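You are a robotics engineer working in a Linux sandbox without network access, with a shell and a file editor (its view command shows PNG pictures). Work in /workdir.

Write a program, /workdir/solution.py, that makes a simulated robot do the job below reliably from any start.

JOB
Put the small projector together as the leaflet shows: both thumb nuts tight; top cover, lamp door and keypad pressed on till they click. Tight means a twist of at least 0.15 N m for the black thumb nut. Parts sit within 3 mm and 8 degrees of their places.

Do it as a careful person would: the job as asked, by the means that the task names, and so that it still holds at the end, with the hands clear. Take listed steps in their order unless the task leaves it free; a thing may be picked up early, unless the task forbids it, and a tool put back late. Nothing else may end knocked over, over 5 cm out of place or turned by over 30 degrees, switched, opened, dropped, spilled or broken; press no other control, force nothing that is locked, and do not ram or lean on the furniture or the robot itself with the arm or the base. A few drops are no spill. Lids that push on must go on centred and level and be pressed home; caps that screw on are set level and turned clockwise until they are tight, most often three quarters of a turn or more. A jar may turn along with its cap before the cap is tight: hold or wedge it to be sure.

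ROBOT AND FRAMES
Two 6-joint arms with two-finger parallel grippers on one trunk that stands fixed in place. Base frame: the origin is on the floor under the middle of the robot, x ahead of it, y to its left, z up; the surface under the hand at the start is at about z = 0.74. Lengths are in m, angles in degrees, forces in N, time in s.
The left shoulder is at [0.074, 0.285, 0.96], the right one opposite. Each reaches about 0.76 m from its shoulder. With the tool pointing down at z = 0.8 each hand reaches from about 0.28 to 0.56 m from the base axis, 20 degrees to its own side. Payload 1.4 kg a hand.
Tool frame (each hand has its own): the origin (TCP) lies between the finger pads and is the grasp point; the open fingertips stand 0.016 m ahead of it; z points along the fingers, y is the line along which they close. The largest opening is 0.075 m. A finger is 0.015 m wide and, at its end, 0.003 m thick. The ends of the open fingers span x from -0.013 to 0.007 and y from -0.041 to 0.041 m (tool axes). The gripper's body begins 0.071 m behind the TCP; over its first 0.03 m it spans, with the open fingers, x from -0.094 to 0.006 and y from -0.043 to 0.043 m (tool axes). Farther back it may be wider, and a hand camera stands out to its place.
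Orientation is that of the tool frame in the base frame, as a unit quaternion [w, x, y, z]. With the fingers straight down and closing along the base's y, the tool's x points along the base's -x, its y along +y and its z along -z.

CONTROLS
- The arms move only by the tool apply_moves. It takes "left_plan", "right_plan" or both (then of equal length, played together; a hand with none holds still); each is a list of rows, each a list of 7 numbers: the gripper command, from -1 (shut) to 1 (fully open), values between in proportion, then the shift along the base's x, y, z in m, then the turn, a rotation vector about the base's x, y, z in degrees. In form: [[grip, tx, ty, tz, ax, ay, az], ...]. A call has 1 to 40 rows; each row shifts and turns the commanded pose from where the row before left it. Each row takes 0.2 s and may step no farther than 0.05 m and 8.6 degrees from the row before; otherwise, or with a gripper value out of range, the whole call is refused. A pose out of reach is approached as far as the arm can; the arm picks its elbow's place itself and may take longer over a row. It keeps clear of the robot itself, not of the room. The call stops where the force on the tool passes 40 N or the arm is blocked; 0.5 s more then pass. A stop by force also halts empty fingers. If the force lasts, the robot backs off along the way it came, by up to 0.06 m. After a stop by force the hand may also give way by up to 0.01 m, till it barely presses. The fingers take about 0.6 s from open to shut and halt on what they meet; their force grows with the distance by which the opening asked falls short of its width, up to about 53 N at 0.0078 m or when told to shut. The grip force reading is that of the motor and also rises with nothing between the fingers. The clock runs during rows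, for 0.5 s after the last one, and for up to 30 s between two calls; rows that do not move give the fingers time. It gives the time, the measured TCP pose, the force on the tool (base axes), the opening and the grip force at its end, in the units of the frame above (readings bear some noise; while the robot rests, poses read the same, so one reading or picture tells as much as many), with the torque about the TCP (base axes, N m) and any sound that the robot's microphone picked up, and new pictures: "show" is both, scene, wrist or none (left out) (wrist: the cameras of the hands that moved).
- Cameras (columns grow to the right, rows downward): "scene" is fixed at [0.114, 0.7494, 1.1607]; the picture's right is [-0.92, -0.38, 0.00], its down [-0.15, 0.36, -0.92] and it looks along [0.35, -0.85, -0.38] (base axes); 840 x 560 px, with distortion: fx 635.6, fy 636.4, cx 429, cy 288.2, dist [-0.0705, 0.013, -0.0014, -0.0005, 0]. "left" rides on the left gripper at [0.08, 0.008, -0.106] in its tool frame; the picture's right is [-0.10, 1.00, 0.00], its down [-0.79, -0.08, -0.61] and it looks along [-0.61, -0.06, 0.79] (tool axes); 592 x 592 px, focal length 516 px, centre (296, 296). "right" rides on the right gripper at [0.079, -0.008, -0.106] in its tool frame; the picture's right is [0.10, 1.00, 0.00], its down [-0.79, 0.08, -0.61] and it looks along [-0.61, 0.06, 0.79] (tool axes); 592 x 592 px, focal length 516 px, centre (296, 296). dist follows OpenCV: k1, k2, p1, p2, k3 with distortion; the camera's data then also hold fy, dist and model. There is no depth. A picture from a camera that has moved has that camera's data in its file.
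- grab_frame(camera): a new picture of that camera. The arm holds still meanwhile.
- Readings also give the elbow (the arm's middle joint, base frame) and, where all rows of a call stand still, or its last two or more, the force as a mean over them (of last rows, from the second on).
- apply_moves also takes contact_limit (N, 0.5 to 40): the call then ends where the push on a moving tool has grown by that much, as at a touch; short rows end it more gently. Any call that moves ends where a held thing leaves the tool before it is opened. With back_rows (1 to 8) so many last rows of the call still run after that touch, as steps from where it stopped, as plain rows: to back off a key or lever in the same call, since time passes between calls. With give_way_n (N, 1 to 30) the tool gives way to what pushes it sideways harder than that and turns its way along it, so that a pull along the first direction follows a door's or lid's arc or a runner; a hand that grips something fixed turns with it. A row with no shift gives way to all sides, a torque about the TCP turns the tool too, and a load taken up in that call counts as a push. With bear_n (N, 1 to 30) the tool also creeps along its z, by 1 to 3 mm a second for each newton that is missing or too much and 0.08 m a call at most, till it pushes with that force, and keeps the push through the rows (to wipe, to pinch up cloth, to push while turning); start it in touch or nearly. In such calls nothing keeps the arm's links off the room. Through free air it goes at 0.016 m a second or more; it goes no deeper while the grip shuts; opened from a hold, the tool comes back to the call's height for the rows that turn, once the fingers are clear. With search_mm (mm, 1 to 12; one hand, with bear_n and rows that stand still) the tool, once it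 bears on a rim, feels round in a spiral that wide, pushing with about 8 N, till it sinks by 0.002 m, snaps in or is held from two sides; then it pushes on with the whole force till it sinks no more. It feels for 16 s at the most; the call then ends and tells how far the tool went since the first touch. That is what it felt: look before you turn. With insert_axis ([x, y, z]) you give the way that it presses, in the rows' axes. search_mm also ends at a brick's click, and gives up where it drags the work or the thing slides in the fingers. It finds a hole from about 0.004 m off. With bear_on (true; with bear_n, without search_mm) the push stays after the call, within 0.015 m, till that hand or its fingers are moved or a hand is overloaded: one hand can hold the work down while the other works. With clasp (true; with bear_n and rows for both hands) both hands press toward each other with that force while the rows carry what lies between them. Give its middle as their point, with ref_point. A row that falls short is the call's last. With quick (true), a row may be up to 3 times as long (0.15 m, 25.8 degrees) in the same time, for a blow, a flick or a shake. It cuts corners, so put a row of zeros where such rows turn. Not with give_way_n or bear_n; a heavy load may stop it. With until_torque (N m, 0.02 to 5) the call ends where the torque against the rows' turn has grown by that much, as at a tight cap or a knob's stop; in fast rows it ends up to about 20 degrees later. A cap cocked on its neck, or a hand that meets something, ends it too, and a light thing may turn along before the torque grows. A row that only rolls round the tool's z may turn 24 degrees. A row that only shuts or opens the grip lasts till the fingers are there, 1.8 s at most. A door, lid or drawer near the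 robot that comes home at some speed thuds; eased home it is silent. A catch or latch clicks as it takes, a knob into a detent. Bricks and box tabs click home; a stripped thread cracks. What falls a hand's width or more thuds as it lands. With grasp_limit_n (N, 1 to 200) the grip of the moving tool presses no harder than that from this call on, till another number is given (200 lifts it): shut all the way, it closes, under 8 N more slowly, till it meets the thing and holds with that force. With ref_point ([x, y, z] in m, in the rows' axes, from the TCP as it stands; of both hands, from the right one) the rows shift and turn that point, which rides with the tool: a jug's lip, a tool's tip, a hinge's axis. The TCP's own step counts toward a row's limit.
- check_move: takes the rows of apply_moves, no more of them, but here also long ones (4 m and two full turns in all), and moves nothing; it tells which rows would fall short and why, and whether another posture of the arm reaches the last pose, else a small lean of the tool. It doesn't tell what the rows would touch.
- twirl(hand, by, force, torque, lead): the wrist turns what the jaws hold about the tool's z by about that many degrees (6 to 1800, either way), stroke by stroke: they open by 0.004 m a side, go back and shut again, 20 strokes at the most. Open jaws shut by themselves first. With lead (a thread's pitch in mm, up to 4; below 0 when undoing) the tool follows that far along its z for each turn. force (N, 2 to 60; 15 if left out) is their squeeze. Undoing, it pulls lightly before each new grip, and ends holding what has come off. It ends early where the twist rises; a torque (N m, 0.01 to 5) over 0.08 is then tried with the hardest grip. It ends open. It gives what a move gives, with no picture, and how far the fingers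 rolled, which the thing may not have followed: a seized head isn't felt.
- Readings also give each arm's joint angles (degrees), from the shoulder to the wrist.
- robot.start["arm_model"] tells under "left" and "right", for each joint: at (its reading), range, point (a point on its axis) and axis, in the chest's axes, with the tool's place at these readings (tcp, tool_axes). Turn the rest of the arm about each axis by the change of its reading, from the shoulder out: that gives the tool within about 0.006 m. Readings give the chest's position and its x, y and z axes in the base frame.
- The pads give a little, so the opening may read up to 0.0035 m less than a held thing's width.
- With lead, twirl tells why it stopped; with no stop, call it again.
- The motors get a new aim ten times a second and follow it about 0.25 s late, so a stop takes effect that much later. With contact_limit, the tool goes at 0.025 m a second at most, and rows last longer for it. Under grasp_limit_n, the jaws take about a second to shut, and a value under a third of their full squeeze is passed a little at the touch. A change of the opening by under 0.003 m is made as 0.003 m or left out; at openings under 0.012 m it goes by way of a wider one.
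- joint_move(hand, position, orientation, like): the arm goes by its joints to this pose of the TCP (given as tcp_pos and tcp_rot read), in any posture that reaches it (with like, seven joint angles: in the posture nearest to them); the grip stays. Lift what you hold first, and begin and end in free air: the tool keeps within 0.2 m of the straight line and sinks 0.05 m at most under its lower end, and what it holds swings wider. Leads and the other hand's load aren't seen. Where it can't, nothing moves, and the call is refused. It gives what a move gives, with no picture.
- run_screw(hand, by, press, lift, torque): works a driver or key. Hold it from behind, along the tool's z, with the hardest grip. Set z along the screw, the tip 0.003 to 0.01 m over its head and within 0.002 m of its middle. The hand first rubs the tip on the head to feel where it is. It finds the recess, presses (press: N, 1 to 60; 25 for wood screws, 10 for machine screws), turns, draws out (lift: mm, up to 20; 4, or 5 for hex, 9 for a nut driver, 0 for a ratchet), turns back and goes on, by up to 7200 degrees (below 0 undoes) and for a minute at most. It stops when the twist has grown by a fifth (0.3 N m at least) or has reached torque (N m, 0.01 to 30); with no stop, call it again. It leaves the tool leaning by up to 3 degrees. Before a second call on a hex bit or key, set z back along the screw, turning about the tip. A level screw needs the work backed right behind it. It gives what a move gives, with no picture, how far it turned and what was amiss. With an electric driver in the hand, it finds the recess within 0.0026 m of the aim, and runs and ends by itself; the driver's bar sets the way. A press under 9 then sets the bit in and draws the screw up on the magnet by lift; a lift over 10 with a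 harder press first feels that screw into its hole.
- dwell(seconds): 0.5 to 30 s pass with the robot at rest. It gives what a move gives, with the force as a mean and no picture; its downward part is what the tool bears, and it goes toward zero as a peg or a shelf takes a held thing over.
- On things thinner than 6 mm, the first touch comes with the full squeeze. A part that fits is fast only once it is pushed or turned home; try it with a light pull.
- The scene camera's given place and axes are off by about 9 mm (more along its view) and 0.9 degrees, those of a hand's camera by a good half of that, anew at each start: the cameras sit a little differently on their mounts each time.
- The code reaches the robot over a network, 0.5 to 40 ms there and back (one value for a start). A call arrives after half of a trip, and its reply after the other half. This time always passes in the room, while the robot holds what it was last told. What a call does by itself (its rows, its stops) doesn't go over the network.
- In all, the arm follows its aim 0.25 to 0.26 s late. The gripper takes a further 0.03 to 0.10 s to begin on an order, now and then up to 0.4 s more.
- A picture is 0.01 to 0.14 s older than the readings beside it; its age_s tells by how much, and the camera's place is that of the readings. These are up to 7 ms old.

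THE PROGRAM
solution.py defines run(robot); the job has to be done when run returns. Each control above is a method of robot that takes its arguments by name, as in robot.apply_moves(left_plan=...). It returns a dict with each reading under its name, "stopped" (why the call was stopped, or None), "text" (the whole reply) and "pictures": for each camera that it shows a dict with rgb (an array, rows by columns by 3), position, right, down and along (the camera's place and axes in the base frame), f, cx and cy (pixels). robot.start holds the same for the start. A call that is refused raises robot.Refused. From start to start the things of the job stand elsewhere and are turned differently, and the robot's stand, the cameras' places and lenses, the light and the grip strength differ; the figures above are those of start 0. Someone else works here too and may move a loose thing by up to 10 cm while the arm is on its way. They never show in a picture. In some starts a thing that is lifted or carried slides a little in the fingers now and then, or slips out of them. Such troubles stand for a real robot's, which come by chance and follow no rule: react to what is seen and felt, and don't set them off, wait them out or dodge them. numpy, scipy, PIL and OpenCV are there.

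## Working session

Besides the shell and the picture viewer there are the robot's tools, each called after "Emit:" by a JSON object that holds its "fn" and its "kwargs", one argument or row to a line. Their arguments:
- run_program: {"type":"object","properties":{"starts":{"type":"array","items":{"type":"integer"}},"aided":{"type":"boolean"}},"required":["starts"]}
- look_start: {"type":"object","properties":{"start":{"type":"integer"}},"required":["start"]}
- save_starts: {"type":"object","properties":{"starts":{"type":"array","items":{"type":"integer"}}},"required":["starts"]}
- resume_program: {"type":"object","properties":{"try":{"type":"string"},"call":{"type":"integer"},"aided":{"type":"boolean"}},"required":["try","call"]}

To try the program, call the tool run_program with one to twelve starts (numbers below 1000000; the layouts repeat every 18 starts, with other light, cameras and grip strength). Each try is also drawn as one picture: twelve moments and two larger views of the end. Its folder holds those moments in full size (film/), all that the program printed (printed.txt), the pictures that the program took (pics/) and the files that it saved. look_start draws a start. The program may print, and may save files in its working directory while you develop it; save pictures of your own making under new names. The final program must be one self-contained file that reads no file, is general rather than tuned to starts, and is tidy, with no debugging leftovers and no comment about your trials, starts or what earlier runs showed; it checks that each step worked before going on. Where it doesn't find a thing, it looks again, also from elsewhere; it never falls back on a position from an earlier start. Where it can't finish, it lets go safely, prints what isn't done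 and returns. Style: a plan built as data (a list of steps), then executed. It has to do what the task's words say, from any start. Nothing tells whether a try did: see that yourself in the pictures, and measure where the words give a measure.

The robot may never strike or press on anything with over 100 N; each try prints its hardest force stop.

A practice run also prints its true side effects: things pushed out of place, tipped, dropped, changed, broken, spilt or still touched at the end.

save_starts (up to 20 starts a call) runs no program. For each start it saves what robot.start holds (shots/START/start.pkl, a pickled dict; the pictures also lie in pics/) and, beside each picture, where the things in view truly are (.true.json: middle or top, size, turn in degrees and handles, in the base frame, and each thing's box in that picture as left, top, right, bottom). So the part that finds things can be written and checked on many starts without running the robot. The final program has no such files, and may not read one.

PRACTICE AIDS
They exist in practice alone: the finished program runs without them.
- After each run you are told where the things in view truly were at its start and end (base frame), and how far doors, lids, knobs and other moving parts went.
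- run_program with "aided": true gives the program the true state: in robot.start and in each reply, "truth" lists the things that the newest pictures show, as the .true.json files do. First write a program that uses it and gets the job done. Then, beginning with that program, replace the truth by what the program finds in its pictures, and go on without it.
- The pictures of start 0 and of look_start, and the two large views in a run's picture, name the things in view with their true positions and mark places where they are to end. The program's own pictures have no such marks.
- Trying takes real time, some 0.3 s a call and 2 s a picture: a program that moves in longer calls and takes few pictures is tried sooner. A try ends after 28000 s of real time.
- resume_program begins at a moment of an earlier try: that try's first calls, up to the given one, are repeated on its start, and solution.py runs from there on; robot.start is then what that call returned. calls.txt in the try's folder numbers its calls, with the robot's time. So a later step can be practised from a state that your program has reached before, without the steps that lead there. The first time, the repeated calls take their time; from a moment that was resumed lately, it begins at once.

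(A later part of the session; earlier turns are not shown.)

View /workdir/v/s.jpg

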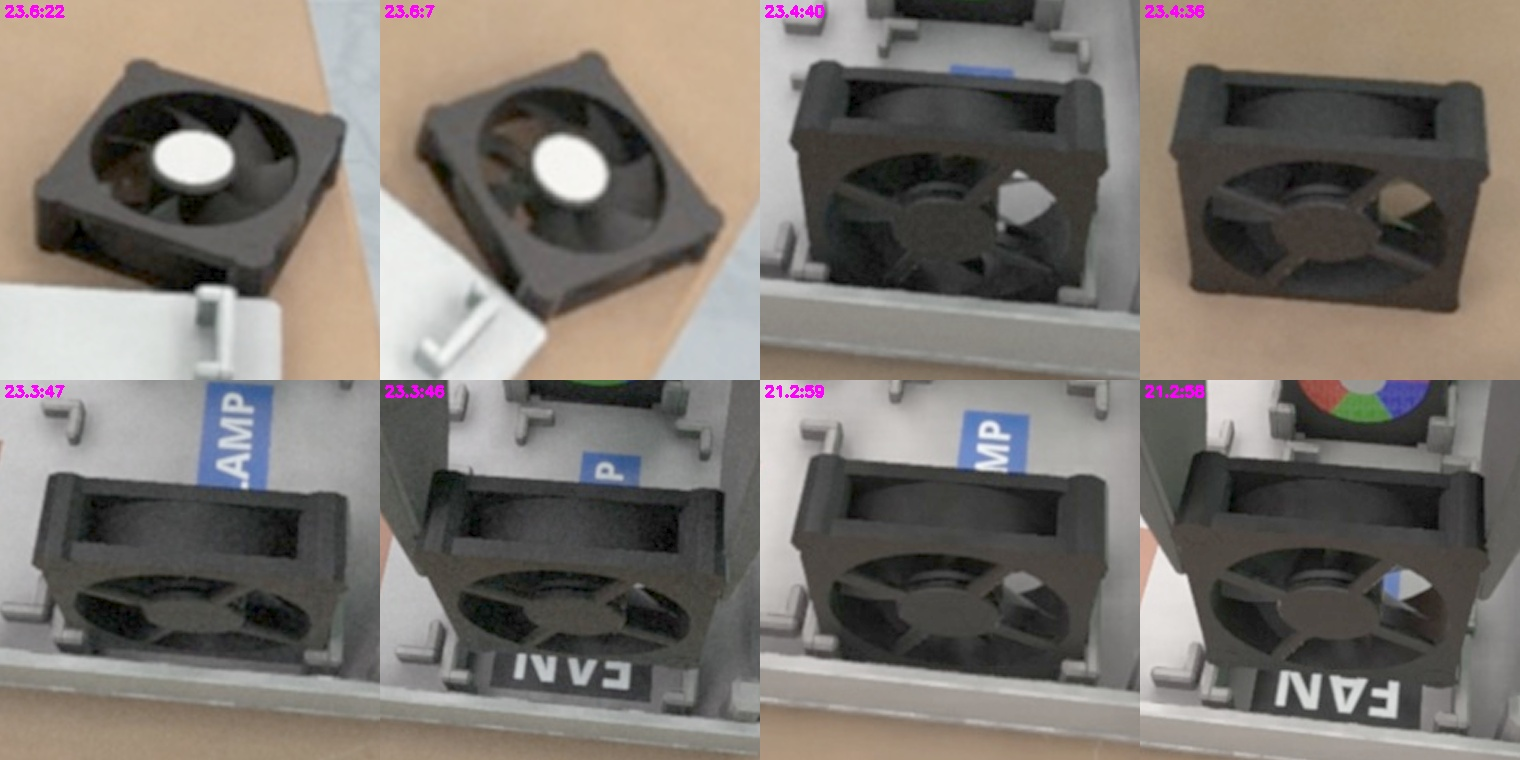

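```bash
cd /workdir; wc -l src/*.py; cat src/a_geom.py
```

```text
   147 src/a_geom.py
   105 src/b_solids.py
   186 src/c_parts.py
   253 src/d_fit.py
   163 src/e_find.py
   311 src/e_map.py
   163 src/f_room.py
   235 src/g_arm.py
   310 src/h_plan.py
   223 src/i_scout.py
   382 src/j_job.py
    65 src/k_run.py
  2543 total
import collections
import copy
import functools

import numpy as np
import cv2
from scipy.spatial.transform import Rotation


# ---------------------------------------------------------------- geometry

def turn(vector):
    """Rotation matrix of a rotation vector in degrees."""
    return cv2.Rodrigues(np.radians(np.asarray(vector, float)))[0]


def turn_of(matrix):
    """Rotation vector in degrees of a rotation matrix or a pose."""
    return Rotation.from_matrix(matrix[:3, :3]).as_rotvec(degrees=True)


def rx(a):
    c, s = np.cos(np.radians(a)), np.sin(np.radians(a))
    return np.array([[1, 0, 0], [0, c, -s], [0, s, c]])


def ry(a):
    c, s = np.cos(np.radians(a)), np.sin(np.radians(a))
    return np.array([[c, 0, s], [0, 1, 0], [-s, 0, c]])


def rz(a):
    c, s = np.cos(np.radians(a)), np.sin(np.radians(a))
    return np.array([[c, -s, 0], [s, c, 0], [0, 0, 1]])


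def pose(p=(0, 0, 0), R=np.eye(3)):
    T = np.eye(4)
    T[:3, :3], T[:3, 3] = R, p
    return T


def flat(x, y, z, yaw=0.0):
    return pose((x, y, z), rz(yaw))


def inv(T):
    return pose(-T[:3, :3].T @ T[:3, 3], T[:3, :3].T)


def carry(T, points):
    return np.asarray(points, float) @ T[:3, :3].T + T[:3, 3]


def shifted(T, by):
    return pose(T[:3, 3] + by, T[:3, :3])


def raised(T, by):
    return shifted(T, (0, 0, by))


def yaw_of(T):
    return np.degrees(np.arctan2(T[1, 0] - T[0, 1], T[0, 0] + T[1, 1]))


def lean_of(T):
    return np.degrees(np.arccos(np.clip(T[2, 2], -1, 1)))


def wrap(angle, period=360.0):
    return (angle + period / 2) % period - period / 2


def length(v):
    return float(np.linalg.norm(v))


def gap_between(A, B):
    """Distance and angle between two poses."""
    return length(A[:3, 3] - B[:3, 3]), length(turn_of(A[:3, :3] @ B[:3, :3].T))


def blend(A, B, t):
    R = turn(t * turn_of(B[:3, :3] @ A[:3, :3].T)) @ A[:3, :3]
    return pose(A[:3, 3] + t * (B[:3, 3] - A[:3, 3]), R)


# -------------------------------------------------------------- kinematics

SIDES = {"left": 1, "right": -1}
UPPER_ARM, FOREARM, FOREARM_RISE = 0.264, 0.245, 0.06
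SHOULDER_OUT, WRIST_LINK, HAND_LENGTH, HAND_OFFSET = 0.02, 0.074, 0.1663, 0.044
JOINT_LOW = np.array([-148.0, -88, 2, -88, 2, -118])
JOINT_HIGH = np.array([173.0, 118, 175, 88, 178, 118])
TOOL_IN_WRIST = np.array([[0.0, 0, 1], [0, 1, 0], [-1, 0, 0]])
DOWN = np.diag([-1.0, 1, -1])


def shoulder(side):
    return np.array([0.06, 0.3 * side, 0.96])


def posture_of(side, T):
    """A tool pose, or an array of them, as heading, wrist radius, wrist height, pitch, swing and roll."""
    x, y, z, p = np.moveaxis(T[..., :3, :], (-1, -2), (0, 1))
    w = [p[k] - HAND_LENGTH * z[k] - HAND_OFFSET * x[k] - shoulder(side)[k] for k in range(3)]
    heading = np.arctan2(w[1], w[0])
    c, s = np.cos(heading), np.sin(heading)
    pitch = np.arctan2(-z[2], c * z[0] + s * z[1])
    swing = np.arcsin(np.clip(c * z[1] - s * z[0], -1, 1))
    ahead, aside, cp, sp = c * y[0] + s * y[1], c * y[1] - s * y[0], np.cos(pitch), np.sin(pitch)
    roll = np.arctan2(sp * ahead + cp * y[2], np.cos(swing) * aside + np.sin(swing) * (sp * y[2] - cp * ahead))
    radius = np.hypot(w[0], w[1]) - SHOULDER_OUT - WRIST_LINK * cp
    return np.array([np.degrees(heading), radius, w[2] + WRIST_LINK * sp, *np.degrees([pitch, swing, roll])])


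def pose_of(side, posture):
    heading, radius, height, pitch, swing, roll = posture
    R = rz(heading)
    p = shoulder(side) + R @ (radius + SHOULDER_OUT, 0, height)
    R = R @ ry(pitch)
    p = p + R[:, 0] * WRIST_LINK
    R = R @ rz(swing) @ rx(roll)
    return pose(p + R @ (HAND_LENGTH, 0, -HAND_OFFSET), R @ TOOL_IN_WRIST)


def joints_of(side, T):
    return joints_at(side, posture_of(side, T))


def joints_at(side, posture):
    """Joint angles for a posture, with the arm straight where it is out of reach."""
    heading, radius, height, pitch, swing, roll = posture
    fore = np.hypot(FOREARM, FOREARM_RISE)
    cosine = np.clip((radius ** 2 + height ** 2 - UPPER_ARM ** 2 - fore ** 2) / (2 * UPPER_ARM * fore), -1, 1)
    bend = np.arccos(cosine)
    lift = np.degrees(np.arctan2(radius, height) - np.arctan2(fore * np.sin(bend), UPPER_ARM + fore * cosine))
    elbow = np.degrees(bend + np.arctan2(FOREARM_RISE, FOREARM))
    return np.array([-side * heading, lift, elbow, pitch - lift - elbow + 90, 90 + side * swing, -side * roll])


def tool_of(side, q):
    wrist = ry(q[1]) @ (0, 0, UPPER_ARM) + ry(q[1] + q[2] - 90) @ (FOREARM, 0, FOREARM_RISE)
    return pose_of(side, (-side * q[0], wrist[0], wrist[2], q[1] + q[2] + q[3] - 90,
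                          side * (q[4] - 90), -side * q[5]))
```

```bash
cd /workdir; cat src/g_arm.py
```

```text
# ---------------------------------------------------------------- the arms

LONGEST, HEADROOM = 0.513, 0.018
SLACK = np.array([0.7, 0.7, 0.7, 0.7, 0.8, 0.9])
STIFFNESS = np.radians([80, 80, 80, 10, 10, 10])
PUSHES, FIRM_PUSH = (8, 14, 19, 24, 29, 33, 36), 24


class Trouble(Exception):
    """A step did not go as it should."""


class Impossible(Exception):
    """The work cannot go on."""


class Lost(Trouble):
    """A thing is not where it was taken to be."""

    def __init__(self, thing):
        super().__init__(f"the {thing.kind.title} is not where it was")
        self.thing = thing


def tool_turn(yaw, tilt=0.0):
    """The tool pointing down, its camera behind it, and tilted ahead in the direction of yaw."""
    return rz(yaw) @ ry(-tilt) @ DOWN


def camera_pose(picture):
    axes = np.array([picture[name] for name in ("right", "down", "along")]).T
    return pose(picture["position"], Rotation.from_matrix(axes).as_matrix())


def tool_pose(reply, hand):
    w, x, y, z = reply[hand + "_tcp_rot"]
    return pose(reply[hand + "_tcp_pos"], Rotation.from_quat([x, y, z, w]).as_matrix())


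class Arm:
    """Moves one hand to true poses, and takes its pictures."""

    def __init__(self, robot, hand, world):
        self.robot, self.hand, self.side, self.world = robot, hand, SIDES[hand], world
        self.eye, self.gain, self.held, self.hold, self.heard = world.eyes[hand], None, None, None, ""
        self.take_in(robot.start)
        self.aim, self.bias, self.grip = self.read, np.zeros(6), FULL_OPENING

    def take_in(self, reply):
        self.reply, self.read = reply, tool_pose(reply, self.hand)
        self.opening = reply[self.hand + "_opening"]
        self.force, self.torque = (reply[self.hand + name][2] for name in ("_contact_force", "_wrist_torque"))
        self.heard += str(reply.get("heard") or "")
        self.eye.set_reading(self.read)

    @property
    def T(self):
        return self.eye.T

    def play(self, path, pace=1.0, **options):
        """Runs through poses as the arm reads them, and openings of the jaws; tells why it stopped early, if it did."""
        rows = []
        for item in path:
            if np.ndim(item) == 0:
                self.grip, item = item, self.aim
            shift, turning = item[:3, 3] - self.aim[:3, 3], turn_of(item[:3, :3] @ self.aim[:3, :3].T)
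            bending = np.abs(joints_of(self.side, item) - joints_of(self.side, self.aim))[1:4].max()
            n = int(np.ceil(max(1, max(length(shift) / 0.049, length(turning) / 8.5) / pace, bending / 9)))
            grip = float(np.clip(2 * self.grip / FULL_OPENING - 1, -1, 1))
            rows += [[grip, *(shift / n).tolist(), *(turning / n).tolist()]] * n
            self.aim = item
        if pace > 1:
            options["quick"] = True
        for first in range(0, len(rows), 40):
            self.take_in(self.robot.apply_moves(**{self.hand + "_plan": rows[first:first + 40]}, **options))
            why = self.reply["stopped"] or next((text for key, text in self.reply.items() if "out of reach" in key), None)
            if why:
                self.resync()
                return why
        return None

    def move(self, path, **options):
        why = self.play(path, **options)
        if why:
            raise Trouble(why)

    def rest(self):
        """Waits till the arm stands still."""
        for _ in range(4):
            before = self.read
            self.play([self.grip])
            if gap_between(before, self.read)[0] < 0.001:
                break

    def resync(self):
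        self.aim, self.bias = self.read, np.zeros(6)

    def retrim(self):
        """In free air: renews the trim of the aim wherever it is off by more than friction explains."""
        lag = twist(self.aim, self.read)
        self.bias = np.where(np.abs(lag - self.bias) > (5, 5, 5, 1.5, 1.5, 1.5), lag, self.bias)

    def aim_for(self, T, push=0.0):
        """What to command so that the soft joints hold the tool at T while it pushes straight down."""
        aim = twisted(self.eye.reading_for(T), self.bias)
        q = joints_of(self.side, aim)
        here = tool_of(self.side, q)
        levers = np.array([(tool_of(self.side, q + step) - here)[2, 3] for step in np.eye(6) * 0.1]) / np.radians(0.1)
        return tool_of(self.side, q - push * levers / STIFFNESS) @ inv(here) @ aim

    def go(self, T, **options):
        """Straight to a true pose."""
        self.move([self.aim_for(T)], **options)

    def set_grip(self, opening, **options):
        self.move([opening], **options)

    def path_between(self, A, B, level, step):
        """Poses from above A to above B at a height of the tool's centre, the joints turning evenly."""
        ends = [raised(E, max(0.0, level - E[2, 3])) for E in (A, B)]
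        first, last = (posture_of(self.side, E) for E in ends)
        n = int(np.ceil(max(1, np.abs(first - last)[[0, 3, 4, 5]].max() / 160 / step, gap_between(*ends)[0] / step)))
        path = []
        for t in np.linspace(0, 1, n + 1):
            posture = first + (last - first) * t
            posture[2] += max(0.0, level - pose_of(self.side, posture)[2, 3])
            posture[1] = min(posture[1], np.sqrt(LONGEST ** 2 - posture[2] ** 2))
            path.append(pose_of(self.side, posture))
        return path

    def outline(self, opening=None):
        """Points on the hand and on what it holds, in the tool's frame."""
        points = gripper_points(max(self.opening, self.grip) if opening is None else opening)[::4]
        if self.held is None:
            return points
        return np.vstack([points, carry(self.held.local, box_points(self.held.shape))])

    def relief(self, *without):
        return Relief(scene_of(t for t in self.world.known(*without) if not t.rides_with(self.eye)))

    def above(self, T, opening=None, spare=0.006):
        """The pose T, raised until the hand and its load are above all that is near."""
        return raised(T, max(0.0, self.relief().rise(carry(T, self.outline(opening))) + spare))

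    def safe_level(self, T):
        """The lowest height of the tool's centre at which it passes over everything on its way to T."""
        relief, points, level = self.relief(), self.outline(), min(self.T[2, 3], T[2, 3])
        for P in self.path_between(self.T, T, level, 0.012):
            level = max(level, P[2, 3] + relief.rise(carry(P, points)) + HEADROOM)
        return level

    def travel(self, T, level=0.0):
        """To a true pose, over all that is known and no lower than level."""
        level = max(level, self.safe_level(T), (BENCH + 0.08) * (self.held is None))
        self.retrim()
        goal = self.aim_for(T)
        level += max(goal[2, 3] - T[2, 3], self.aim[2, 3] - self.T[2, 3])
        path = self.path_between(self.aim, goal, level, 0.04 if self.held is None else 0.027)
        if path[0][2, 3] > self.aim[2, 3] + 0.005:
            path.insert(0, path[0])
        if path[-1][2, 3] > goal[2, 3] + 0.015:
            path += [path[-1], raised(goal, 0.01)]
        self.move(path + [goal])
        self.rest()

    def miss(self, T):
        return twist(self.eye.reading_for(T), self.read)

    def descend(self, T, pace=0.2):
        """Straight down to a pose, making up for what friction holds back."""
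        self.go(T, pace=pace)
        lag = self.miss(T)[2]
        if lag < -1.2:
            self.bias[2] += max(lag, -5.0)
            self.go(T, pace=pace)

    def settle(self, T, tolerance, tries=6):
        """Comes down to a pose, every joint from the same side each time, and trims the aim until it is met."""
        for _ in range(tries):
            goal = self.aim_for(T)
            q = joints_of(self.side, goal)
            up = joints_of(self.side, raised(goal, 0.002)) - q
            away = up + np.where(up < -0.02, -1, 1) * SLACK
            run_in = [tool_of(self.side, q + away * share) @ inv(tool_of(self.side, q)) @ goal for share in (1, 1, 0.6, 0.25)]
            self.move(run_in + [goal])
            miss = self.miss(T)
            if length(miss[:2]) < tolerance and abs(miss[2]) < 1.5 + tolerance and length(miss[3:]) < 0.2 + 0.6 * tolerance:
                return
            self.bias += miss * (1.0 if length(miss[:3]) > 1.5 else 0.7)

    def push(self, T):
        """Bears down firmly at a pose, and harder still till a catch is heard."""
        for force in PUSHES:
            if self.play([self.aim_for(T, force)], pace=0.3) or self.clicked and force >= FIRM_PUSH:
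                break
        self.play([self.aim_for(T)], pace=0.4)

    @property
    def clicked(self):
        """Whether a catch was heard to take, and not to let go since."""
        return self.heard.rfind("snap") > self.heard.rfind("pop")

    def look(self):
        picture = self.robot.grab_frame(camera=self.hand)["pictures"][self.hand]
        view = View(picture, np.eye(4), gain=self.gain)
        self.gain = view.gain
        view.eye, view.read = self.eye, self.read
        view.mask = gripper_shape(self.opening, 0.8)
        self.world.attend(view)
        return view

    def find_fingers(self):
        """Learns where the open fingers are before the camera, from another side if need be; returns the view."""
        best = Fit(None)
        for yaw in (0, -30, 30):
            if yaw:
                self.go(self.T @ flat(0, 0, 0, yaw))
            view = self.look()
            shape, due = gripper_shape(self.opening), view.camera @ inv(self.eye.mount)
            view.fingers = []
            for nearer in (-0.008, 0, 0.008):
                fit = fit_pose(view, shape, shifted(due, view.camera[:3, 2] * nearer), belief(6, 0.4), (), 45, due)
                fit = fit_pose(view, shape, fit.T, belief(6, 0.4), (), 10, due)
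                fit.T = inv(view.camera) @ fit.T
                best = max(best, fit, key=lambda fit: fit.share)
            if best.share > 0.65:
                break
        if best.share < 0.3:
            raise Impossible(f"the {self.hand} camera does not show the fingers")
        self.eye.fingers = best.T
        self.eye.set_reading(self.read)
        self.world.aim(view)
        return view
```

```bash
cd /workdir; cat src/h_plan.py
```

```text
# ------------------------------------------------- choosing grips and routes

# x, y and the height of the fingertips on the part, direction of closing, width (mm), and a cost
GRIPS = {
    "wheel": [(0, 0, 30, 0, 44, 0), (0, 0, 30, 90, 8, 0.8)],
    "optics": [(0, y, 20, 0, 56, cost) for y, cost in ((-6, 0), (4, 0.5), (15, 2), (-16, 1))] + [(0, 9.3, 35.5, 90, 24, 1.5)],
    "fan": [(0, 0, 34, 0, 50, 0), (0, 0, 34, 90, 15, 0.8), (-17, 0, 34, 90, 15, 2)],
    "lamp": [(0, 0, 36.5, 0, 8, 0.2), (0, 0, 21, 90, 46, 0), (0, 0, 21, 0, 46, 0.3),
             (0, -16, 24, 0, 46, 2), (16, 0, 24, 90, 46, 2)],
    "ballast": [(0, 0, 22, 0, 56, 0), (0, 0, 20, 90, 12, 0.5)],
    "blower": [(x, 0, 6.5, 90, 46, (x / 12) ** 2) for x in (-9, 0, 9, 16)],
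    "mains": [(0, 0, 9, 90, 26, 0), (0, 0, 12, 0, 27.4, 1), (0, 0, 16.5, 0, 27.4, 2.5), (0, -9, 14, 0, 21.6, 3)],
    "filter": [(0, 0, 27, 0, 50, 0), (0, 0, 28, 90, 10, 0.8)],
    "speaker": [(0, 0, 17, 0, 36, 0), (0, 0, 17, 90, 12, 0.8)],
    "spacer": [(0, 0, 14, 0, 12, 0)],
    "video": [(0, 0, 6, 90, 23.4, 0), (0, 0, 6, 0, 24, 0.5)],
    "nut": [(0, 0, 10, 0, 22.4, 0)],
    "keypad": [(0, 0, 6.8, 90, 31, 0), (0, 0, 6.8, 0, 49, 0.3)],
    "door": [(0, 0, 10.2, 90, 6.8, 0), (0, 0, 10.2, 0, 30.4, 0.5)],
    "cover": [(30, 61.5, 33, 90, 27, 0), (-46, -66.5, 33, 90, 17, 0.5), (-88.5, -34, 33, 0, 33, 1), (78.5, 35, 33, 0, 53, 1)],
    "case": [(x, s * 73.5, 13, 90, 3, abs(x) / 80) for x in (-75, -40, -10, 20, 75) for s in BOTH if (x, s) != (20, -1)]
            + [(s * 103.5, y, 13, 0, 3, 1) for y in (-50, 6) for s in BOTH],
}
TILTS = (-20, -10, 0, 10, 18, 25, 32, 38, 44, 50, 56, 62)
FINGERTIP = np.array([0.0, 0.0, 0.016])
TIGHT_ROOM = 0.0025
HOP = 3.0
YAWS = np.arange(0, 360, 15)


class Grip:
    """The tool's pose in a part's frame, the width between the fingers, and a cost."""

    def __init__(self, G, width, cost=0.0):
        self.G, self.width, self.cost = G, width, cost

    def opening(self, room):
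        return float(np.clip(self.width + 2 * room, 0.0125, FULL_OPENING))

    def clearance(self, relief, T):
        return relief.clearance(carry(T @ self.G, gripper_points(self.opening(TIGHT_ROOM))))


def upright_grip(spot, yaw, tilt, width, cost):
    R = tool_turn(yaw, tilt)
    tip = np.asarray(spot, float) + (0, 0, 6 * abs(np.sin(np.radians(tilt))))
    tip[:2] += rz(yaw)[:2, 0] * 5 * np.sin(np.radians(tilt))
    return Grip(pose(tip / 1000 - R @ FINGERTIP, R), width / 1000, cost)


@functools.cache
def grips_of(kind):
    """The grips on an upright part, but for those that its symmetry repeats."""
    own = Relief([(KINDS[kind].shape, np.eye(4))], ground=0.0)
    ways = (90, -90) if KINDS[kind].symmetry == 1 else (90,)
    grips = [upright_grip((x, y, z), angle + way, tilt, width, cost)
             for x, y, z, angle, width, cost in GRIPS[kind] for way in ways for tilt in TILTS]
    return [grip for grip in grips if grip.clearance(own, np.eye(4))]


def righting_grips(thing):
    """Grips on a part that lies on its side; they close along the axis about which it stands up."""
    up = np.r_[thing.T[2, :2], 0] / length(thing.T[2, :2])
    axis, corners, grips = np.cross(up, (0, 0, 1)), thing.shape.solids[0].corners, []
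    tip = corners.mean(0) * (1, 1, 1.4) + up * max(0.0, 0.0068 - np.ptp(corners @ up) / 2)
    for way in BOTH:
        for tilt in np.radians((34, 40, 45, 50, 56)):
            z = -np.cos(tilt) * up - (0, 0, np.sin(tilt))
            R = np.c_[np.cross(way * axis, z), way * axis, z]
            grips.append(Grip(pose(tip - R @ FINGERTIP, R), float(np.ptp(corners @ axis))))
    return grips


def copies(kind, T):
    """The poses in which a part looks as it does at T."""
    count = KINDS[kind].symmetry
    return np.array([T @ flat(0, 0, 0, 360 * k / count) for k in range(count)])


def strain(arm, T):
    """Costs for how awkward true tool poses are for the arm; infinite where they are out of reach."""
    x = arm.eye.numbers
    read = T @ inv(arm.eye.mount @ twisted(np.eye(4), x[12:18]) @ arm.eye.fingers)
    read[..., :3, 3] -= x[7:10] / 1000
    posture = posture_of(arm.side, read)
    spare = LONGEST - np.hypot(posture[1], np.maximum(-posture[2], posture[2] + 0.05))
    q = np.moveaxis(joints_at(arm.side, posture), 0, -1) - x[:6]
    room = np.minimum(q - JOINT_LOW, JOINT_HIGH - q).min(-1)
    camera = T[..., 0, :3] @ CAMERA_SPOT + T[..., 0, 3]
    cost = (2 * np.maximum(0, 1 - spare / 0.04) ** 2 + np.maximum(0, 1 - room / 15) + np.maximum(0, 0.26 - posture[1]) / 0.05
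            + (np.maximum(0, np.abs(posture[4]) - 20) / 25) ** 2)
    return np.where((spare > 0) & (room > 3) & (camera > 0.228) & (posture[1] > 0.16), cost, np.inf)


def tilt_of(T):
    """How far tool poses are tilted toward their camera's side."""
    return -np.degrees(np.arcsin(np.clip(T[..., 2, 0], -1, 1)))


def bench_cost(arm, T):
    return strain(arm, T) + (tilt_of(T) / 55) ** 2


def seat_cost(arm, kind, T):
    """Costs for tool poses that put a part into its place; a nut needs an upright hand that can turn."""
    cost = strain(arm, T) + ((tilt_of(T) + 3) / 17) ** 2
    if kind != "nut":
        return cost
    stroke = np.max([strain(arm, T @ flat(0, 0, 0, angle)) for angle in (-50, 50)], 0)
    return np.where(np.abs(tilt_of(T)) < 2.5, cost + stroke, np.inf)


def swing_of(arm, T):
    """The angles between which the hand can roll about its own axis from a pose."""
    angles = np.arange(-240, 241, 5)
    blocked = strain(arm, T @ np.array([flat(0, 0, 0, angle) for angle in angles])) > 3.5
    return angles[blocked & (angles <= 0)].max(initial=-240) + 15, angles[blocked & (angles >= 0)].min(initial=240) - 15


def cheapest(bounds, extra, most=400):
    """The index at which bounds plus a costly extra is least, and that sum."""
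    best, least = None, np.inf
    order = np.argsort(bounds, axis=None)[:most]
    for index in zip(*np.unravel_index(order, bounds.shape)):
        if bounds[index] >= least:
            break
        value = bounds[index] + extra(*index)
        if value < least:
            best, least = index, value
    return best, least


def spots_for(kind, room, bench, step=0.024):
    """Upright poses on the bench, by places and yaws, and how far each keeps from what is in the way."""
    every = round(step / bench.CELL)
    places = bench.points[::every, ::every][room[::every, ::every] > 0.004]
    places = places[np.min([np.hypot(*(places - shoulder(side)[:2]).T) for side in SIDES.values()], 0) < 0.62]
    poses = np.array([[flat(0, 0, BENCH, yaw) for yaw in YAWS]] * len(places)).reshape(-1, len(YAWS), 4, 4)
    poses[..., :2, 3] = places[:, None]
    foot = np.unique(box_points(KINDS[kind].shape, 0.012)[:, :2], axis=0)
    turned = np.array([foot @ rz(yaw)[:2, :2].T for yaw in YAWS])
    return poses, np.array([room[bench.cells(turned + place)].min(1) for place in places]).reshape(-1, len(YAWS))


class Route:
    """The ways of a thing to its goals: straight, or by way of free spots where it is gripped anew."""

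    def __init__(self, job, thing, goals, final, reserved=()):
        """With reserved, a scene that is yet to come about, the thing is only to be moved out of its way."""
        self.job, self.thing, self.goals, self.final = job, thing, goals, final
        scene = scene_of(t for t in job.world.known(thing) if not t.rides_with(thing))
        self.scene, self.relief, self.spots_only = scene + list(reserved), Relief(scene), bool(reserved)
        self.around_goal = Relief(reserved) if reserved else self.relief
        self.hands = [(arm, grip) for arm in job.arms.values() for grip in grips_of(thing.sort)]
        self.spots = self.onward = None

    def to_goal(self, arm, grip):
        """The best goal for a thing held so, and its cost."""
        index, cost = cheapest(self.final(arm, self.goals @ grip.G),
                               lambda k: SQUEEZE_COST[grip.clearance(self.around_goal, self.goals[k])], 40)
        return index and self.goals[index], cost

    def study_spots(self):
        """For each free spot, the cost of going on from there with each hand and grip."""
        bench, count = self.job.bench, self.thing.kind.symmetry
        poses, margins = spots_for(self.thing.sort, bench.room(self.scene), bench)
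        roomy = margins.max(1) > 0.016
        self.spots, margins = poses[roomy], margins[roomy]
        self.crowding = np.where(margins > 0.016, 1.5 * np.maximum(0, 1 - margins / 0.05) ** 2, np.inf)
        costs = np.stack([bench_cost(arm, self.spots @ grip.G) for arm, grip in self.hands], -1)
        gripping = np.array([grip.cost for _, grip in self.hands])
        ahead = np.array([self.to_goal(*hand)[1] for hand in self.hands])
        for _ in range(2):
            self.onward = (costs + gripping + ahead).reshape(len(costs), count, len(YAWS) // count, len(self.hands))
            remaining = np.tile(self.onward.min((1, 3)), count) + self.crowding + HOP
            ahead = np.minimum(ahead, (costs + remaining[..., None]).min((0, 1), initial=np.inf))
        self.remaining = remaining + 1.5 * self.thing.hops

    def to_spot(self, arm, grip):
        """The best free spot for a thing held so, and the cost of the whole way from there."""
        if self.spots is None:
            self.study_spots()

        def squeezes(place, yaw):
            onward = self.onward[place, :, yaw % self.onward.shape[2]]
            turned = self.spots[place, yaw % self.onward.shape[2]::self.onward.shape[2]]
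            again = cheapest(onward, lambda k, m: SQUEEZE_COST[self.hands[m][1].clearance(self.relief, turned[k])], 12)[1]
            return SQUEEZE_COST[grip.clearance(self.relief, self.spots[place, yaw])] + again - onward.min()

        index, cost = cheapest(bench_cost(arm, self.spots @ grip.G) + self.remaining, squeezes, 30)
        return index and self.spots[index], cost

    def destination(self, arm, grip):
        """Where a thing held so should go next, whether that is a goal, and the cost."""
        goal, straight = (None, np.inf) if self.spots_only else self.to_goal(arm, grip)
        spot, roundabout = (None, np.inf) if straight < HOP + 1 else self.to_spot(arm, grip)
        return (goal, True, straight) if straight <= roundabout else (spot, False, roundabout)

    def first_grip(self, shunned=()):
        """The arm and grip with which to take the thing, its pose as that grip sees it, and the cost."""
        thing, options = self.thing, []
        lying = lean_of(thing.T) > 45
        starts = thing.T[None] if lying else copies(thing.sort, thing.T)
        hands = [(arm, grip) for arm in self.job.arms.values() for grip in righting_grips(thing)] if lying else self.hands
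        for arm, grip in hands:
            tools = starts @ grip.G
            repeats = sum((np.abs(tools - T).max((1, 2)) < 0.1) * 2.5 for T in shunned)
            index, cost = cheapest(bench_cost(arm, tools) + grip.cost + repeats,
                                   lambda k: SQUEEZE_COST[grip.clearance(self.relief, starts[k])])
            if index:
                options.append((cost, arm, grip, starts[index]))
        best = (None, None, None, np.inf)
        for spots in (False, True):
            for cost, arm, grip, start in sorted(options, key=lambda option: option[0]):
                if cost + HOP * spots < best[3] and (spots or not self.spots_only):
                    total = cost + (self.to_spot if spots else self.to_goal)(arm, grip)[1]
                    best = (arm, grip, start, total) if total < best[3] else best
        return best


def seated_scene(T, before):
    """The case at T with all that goes into it before the named part."""
    names = list(SEATS)[:list(SEATS).index(before)]
    return [(KINDS["case"].shape, T)] + [(KINDS[name.split()[0]].shape, T @ SEATS[name].in_case) for name in names]


def work_costs(job, places):
    """For poses of the case, the summed cost of fitting all parts that are still loose."""
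    total = np.zeros(len(places))
    loose = [job.world[name] for name in SEATS if not job.world[name].fitted]
    for thing in sorted(loose, key=lambda thing: thing.sort != "nut"):
        relief, alive = Relief(seated_scene(np.eye(4), thing.name), ground=0.0), np.isfinite(total)
        seats = copies(thing.sort, SEATS[thing.name].in_case)[::3 if thing.kind.symmetry == ROUND else 1]
        least = np.full(alive.sum(), np.inf)
        for grip in grips_of(thing.sort):
            if not -15 < tilt_of(grip.G) < (1 if thing.sort == "nut" else 35):
                continue
            at_hand = thing.known and lean_of(thing.T) < 45
            fetch = {arm: min(HOP + 1.5, bench_cost(arm, copies(thing.sort, thing.T) @ grip.G).min() if at_hand else np.inf)
                     for arm in job.arms.values()}
            for seat in seats:
                squeeze = SQUEEZE_COST[grip.clearance(relief, seat)] + grip.cost
                for arm in fetch if np.isfinite(squeeze) else ():
                    least = np.minimum(least, seat_cost(arm, thing.sort, places[alive] @ (seat @ grip.G)) + squeeze + fetch[arm])
        total[alive] += np.minimum(least, 25)
        total[total > total.min() + 60] = np.inf
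    return total


def in_the_way(thing, places, margin=0.02):
    """Whether a thing stands where the case would at each of these poses."""
    rim = np.unique(box_points(thing.shape, 0.03)[:, :2], axis=0)
    rim = carry(thing.T, np.c_[rim, np.full(len(rim), thing.kind.middle[2])])
    local = (rim[:, :2] - places[..., None, :2, 3]) @ places[..., :2, :2]
    return np.any(np.all(np.abs(local) < KINDS["case"].size[:2] / 2 + margin, -1), -1)


def best_case_place(job):
    """Where the case should stand for the work: its present pose, if moving it is not worth the trouble."""
    world, case = job.world, job.world["case"]
    others = [t for t in world.known(case) if t.parent is not case]
    fixed = [t for t in others if t.sort in ("holder", "cover", "leaflet")]
    places, margins = spots_for("case", job.bench.room(scene_of(fixed)), job.bench, 0.02)
    places, margins = places[margins > 0.018], margins[margins > 0.018]
    moving = np.min([bench_cost(arm, case.T @ grip.G) + bench_cost(arm, places @ grip.G) + grip.cost
                     for arm in job.arms.values() for grip in grips_of("case")
                     if np.isfinite(strain(arm, case.T @ grip.G))] + [np.full(len(places), np.inf)], 0)
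    moving += HOP * (1 + case.hops) + np.maximum(0, 1 - margins / 0.04) * 2
    moving += sum(in_the_way(thing, places) * (HOP + 1) for thing in others if thing not in fixed)
    places, moving = places[np.isfinite(moving)], moving[np.isfinite(moving)]
    if case.parent is None:
        places, moving = np.concatenate([case.T[None], places]), np.r_[0, moving]
    return places[np.argmin(moving + work_costs(job, places))]


class Lookouts:
    """Tool poses high over the bench, their costs, and how well each shows each place on the bench."""

    def __init__(self, arm, view, places):
        poses = np.array([pose((x, y, z), tool_turn(np.degrees(np.arctan2(y - 0.3 * arm.side, x - 0.06)) + by, tilt))
                          for x in np.arange(0.28, 0.64, 0.07) for y in np.arange(-0.15, 0.56, 0.07) * arm.side
                          for z in (0.92, 1.0) for by in range(-90, 91, 30) for tilt in (-20, -5, 10, 25)])
        costs = strain(arm, poses)
        self.poses, self.costs, self.places = poses[costs < 2.5], costs[costs < 2.5], places
        self.view, self.to_camera = view.without_colours(), inv(arm.eye.fingers)
        self.blind = cv2.dilate(np.pad(view.hidden, 1, constant_values=1).astype(np.uint8), disc(30))[1:-1, 1:-1]
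        self.shown = np.array([self.shown_from(T) for T in self.poses], np.float32)

    def shown_from(self, T):
        camera = T @ self.to_camera
        column, row = np.clip(self.view.pixels(carry(inv(camera), self.places)), 0, np.array(self.view.size) - 1).astype(int).T
        sight = self.places - camera[:3, 3]
        distance = np.linalg.norm(sight, axis=1)
        return ((1 - self.blind[row, column]) * np.clip((0.65 - distance) / 0.2, 0, 1)
                * np.clip((-sight[:, 2] / distance - 0.42) / 0.25, 0, 1))

    def best(self, T, interest, puzzling, costs):
        """The index of the lookout that shows the most for the way to it from T, and that gain.

        Puzzling things, of which it is not known which way they face, should be seen from that side."""
        gains = self.shown @ interest
        for thing in puzzling:
            sight = thing.middle - (self.poses @ self.to_camera)[:, :3, 3]
            side = np.abs(sight @ thing.T[:3, 1]) / np.linalg.norm(sight, axis=1)
            gains += 40 * side ** 2 * self.shown[:, np.linalg.norm(self.places - thing.middle, axis=1).argmin()]
        way = np.linalg.norm(self.poses[:, :3, 3] - T[:3, 3], axis=1) + 0.2 * np.linalg.norm(self.poses[:, :3, 0] - T[:3, 0], axis=1)
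        gains /= 1 + 0.1 * costs + 0.5 * way
        return gains.argmax(), gains.max()
```

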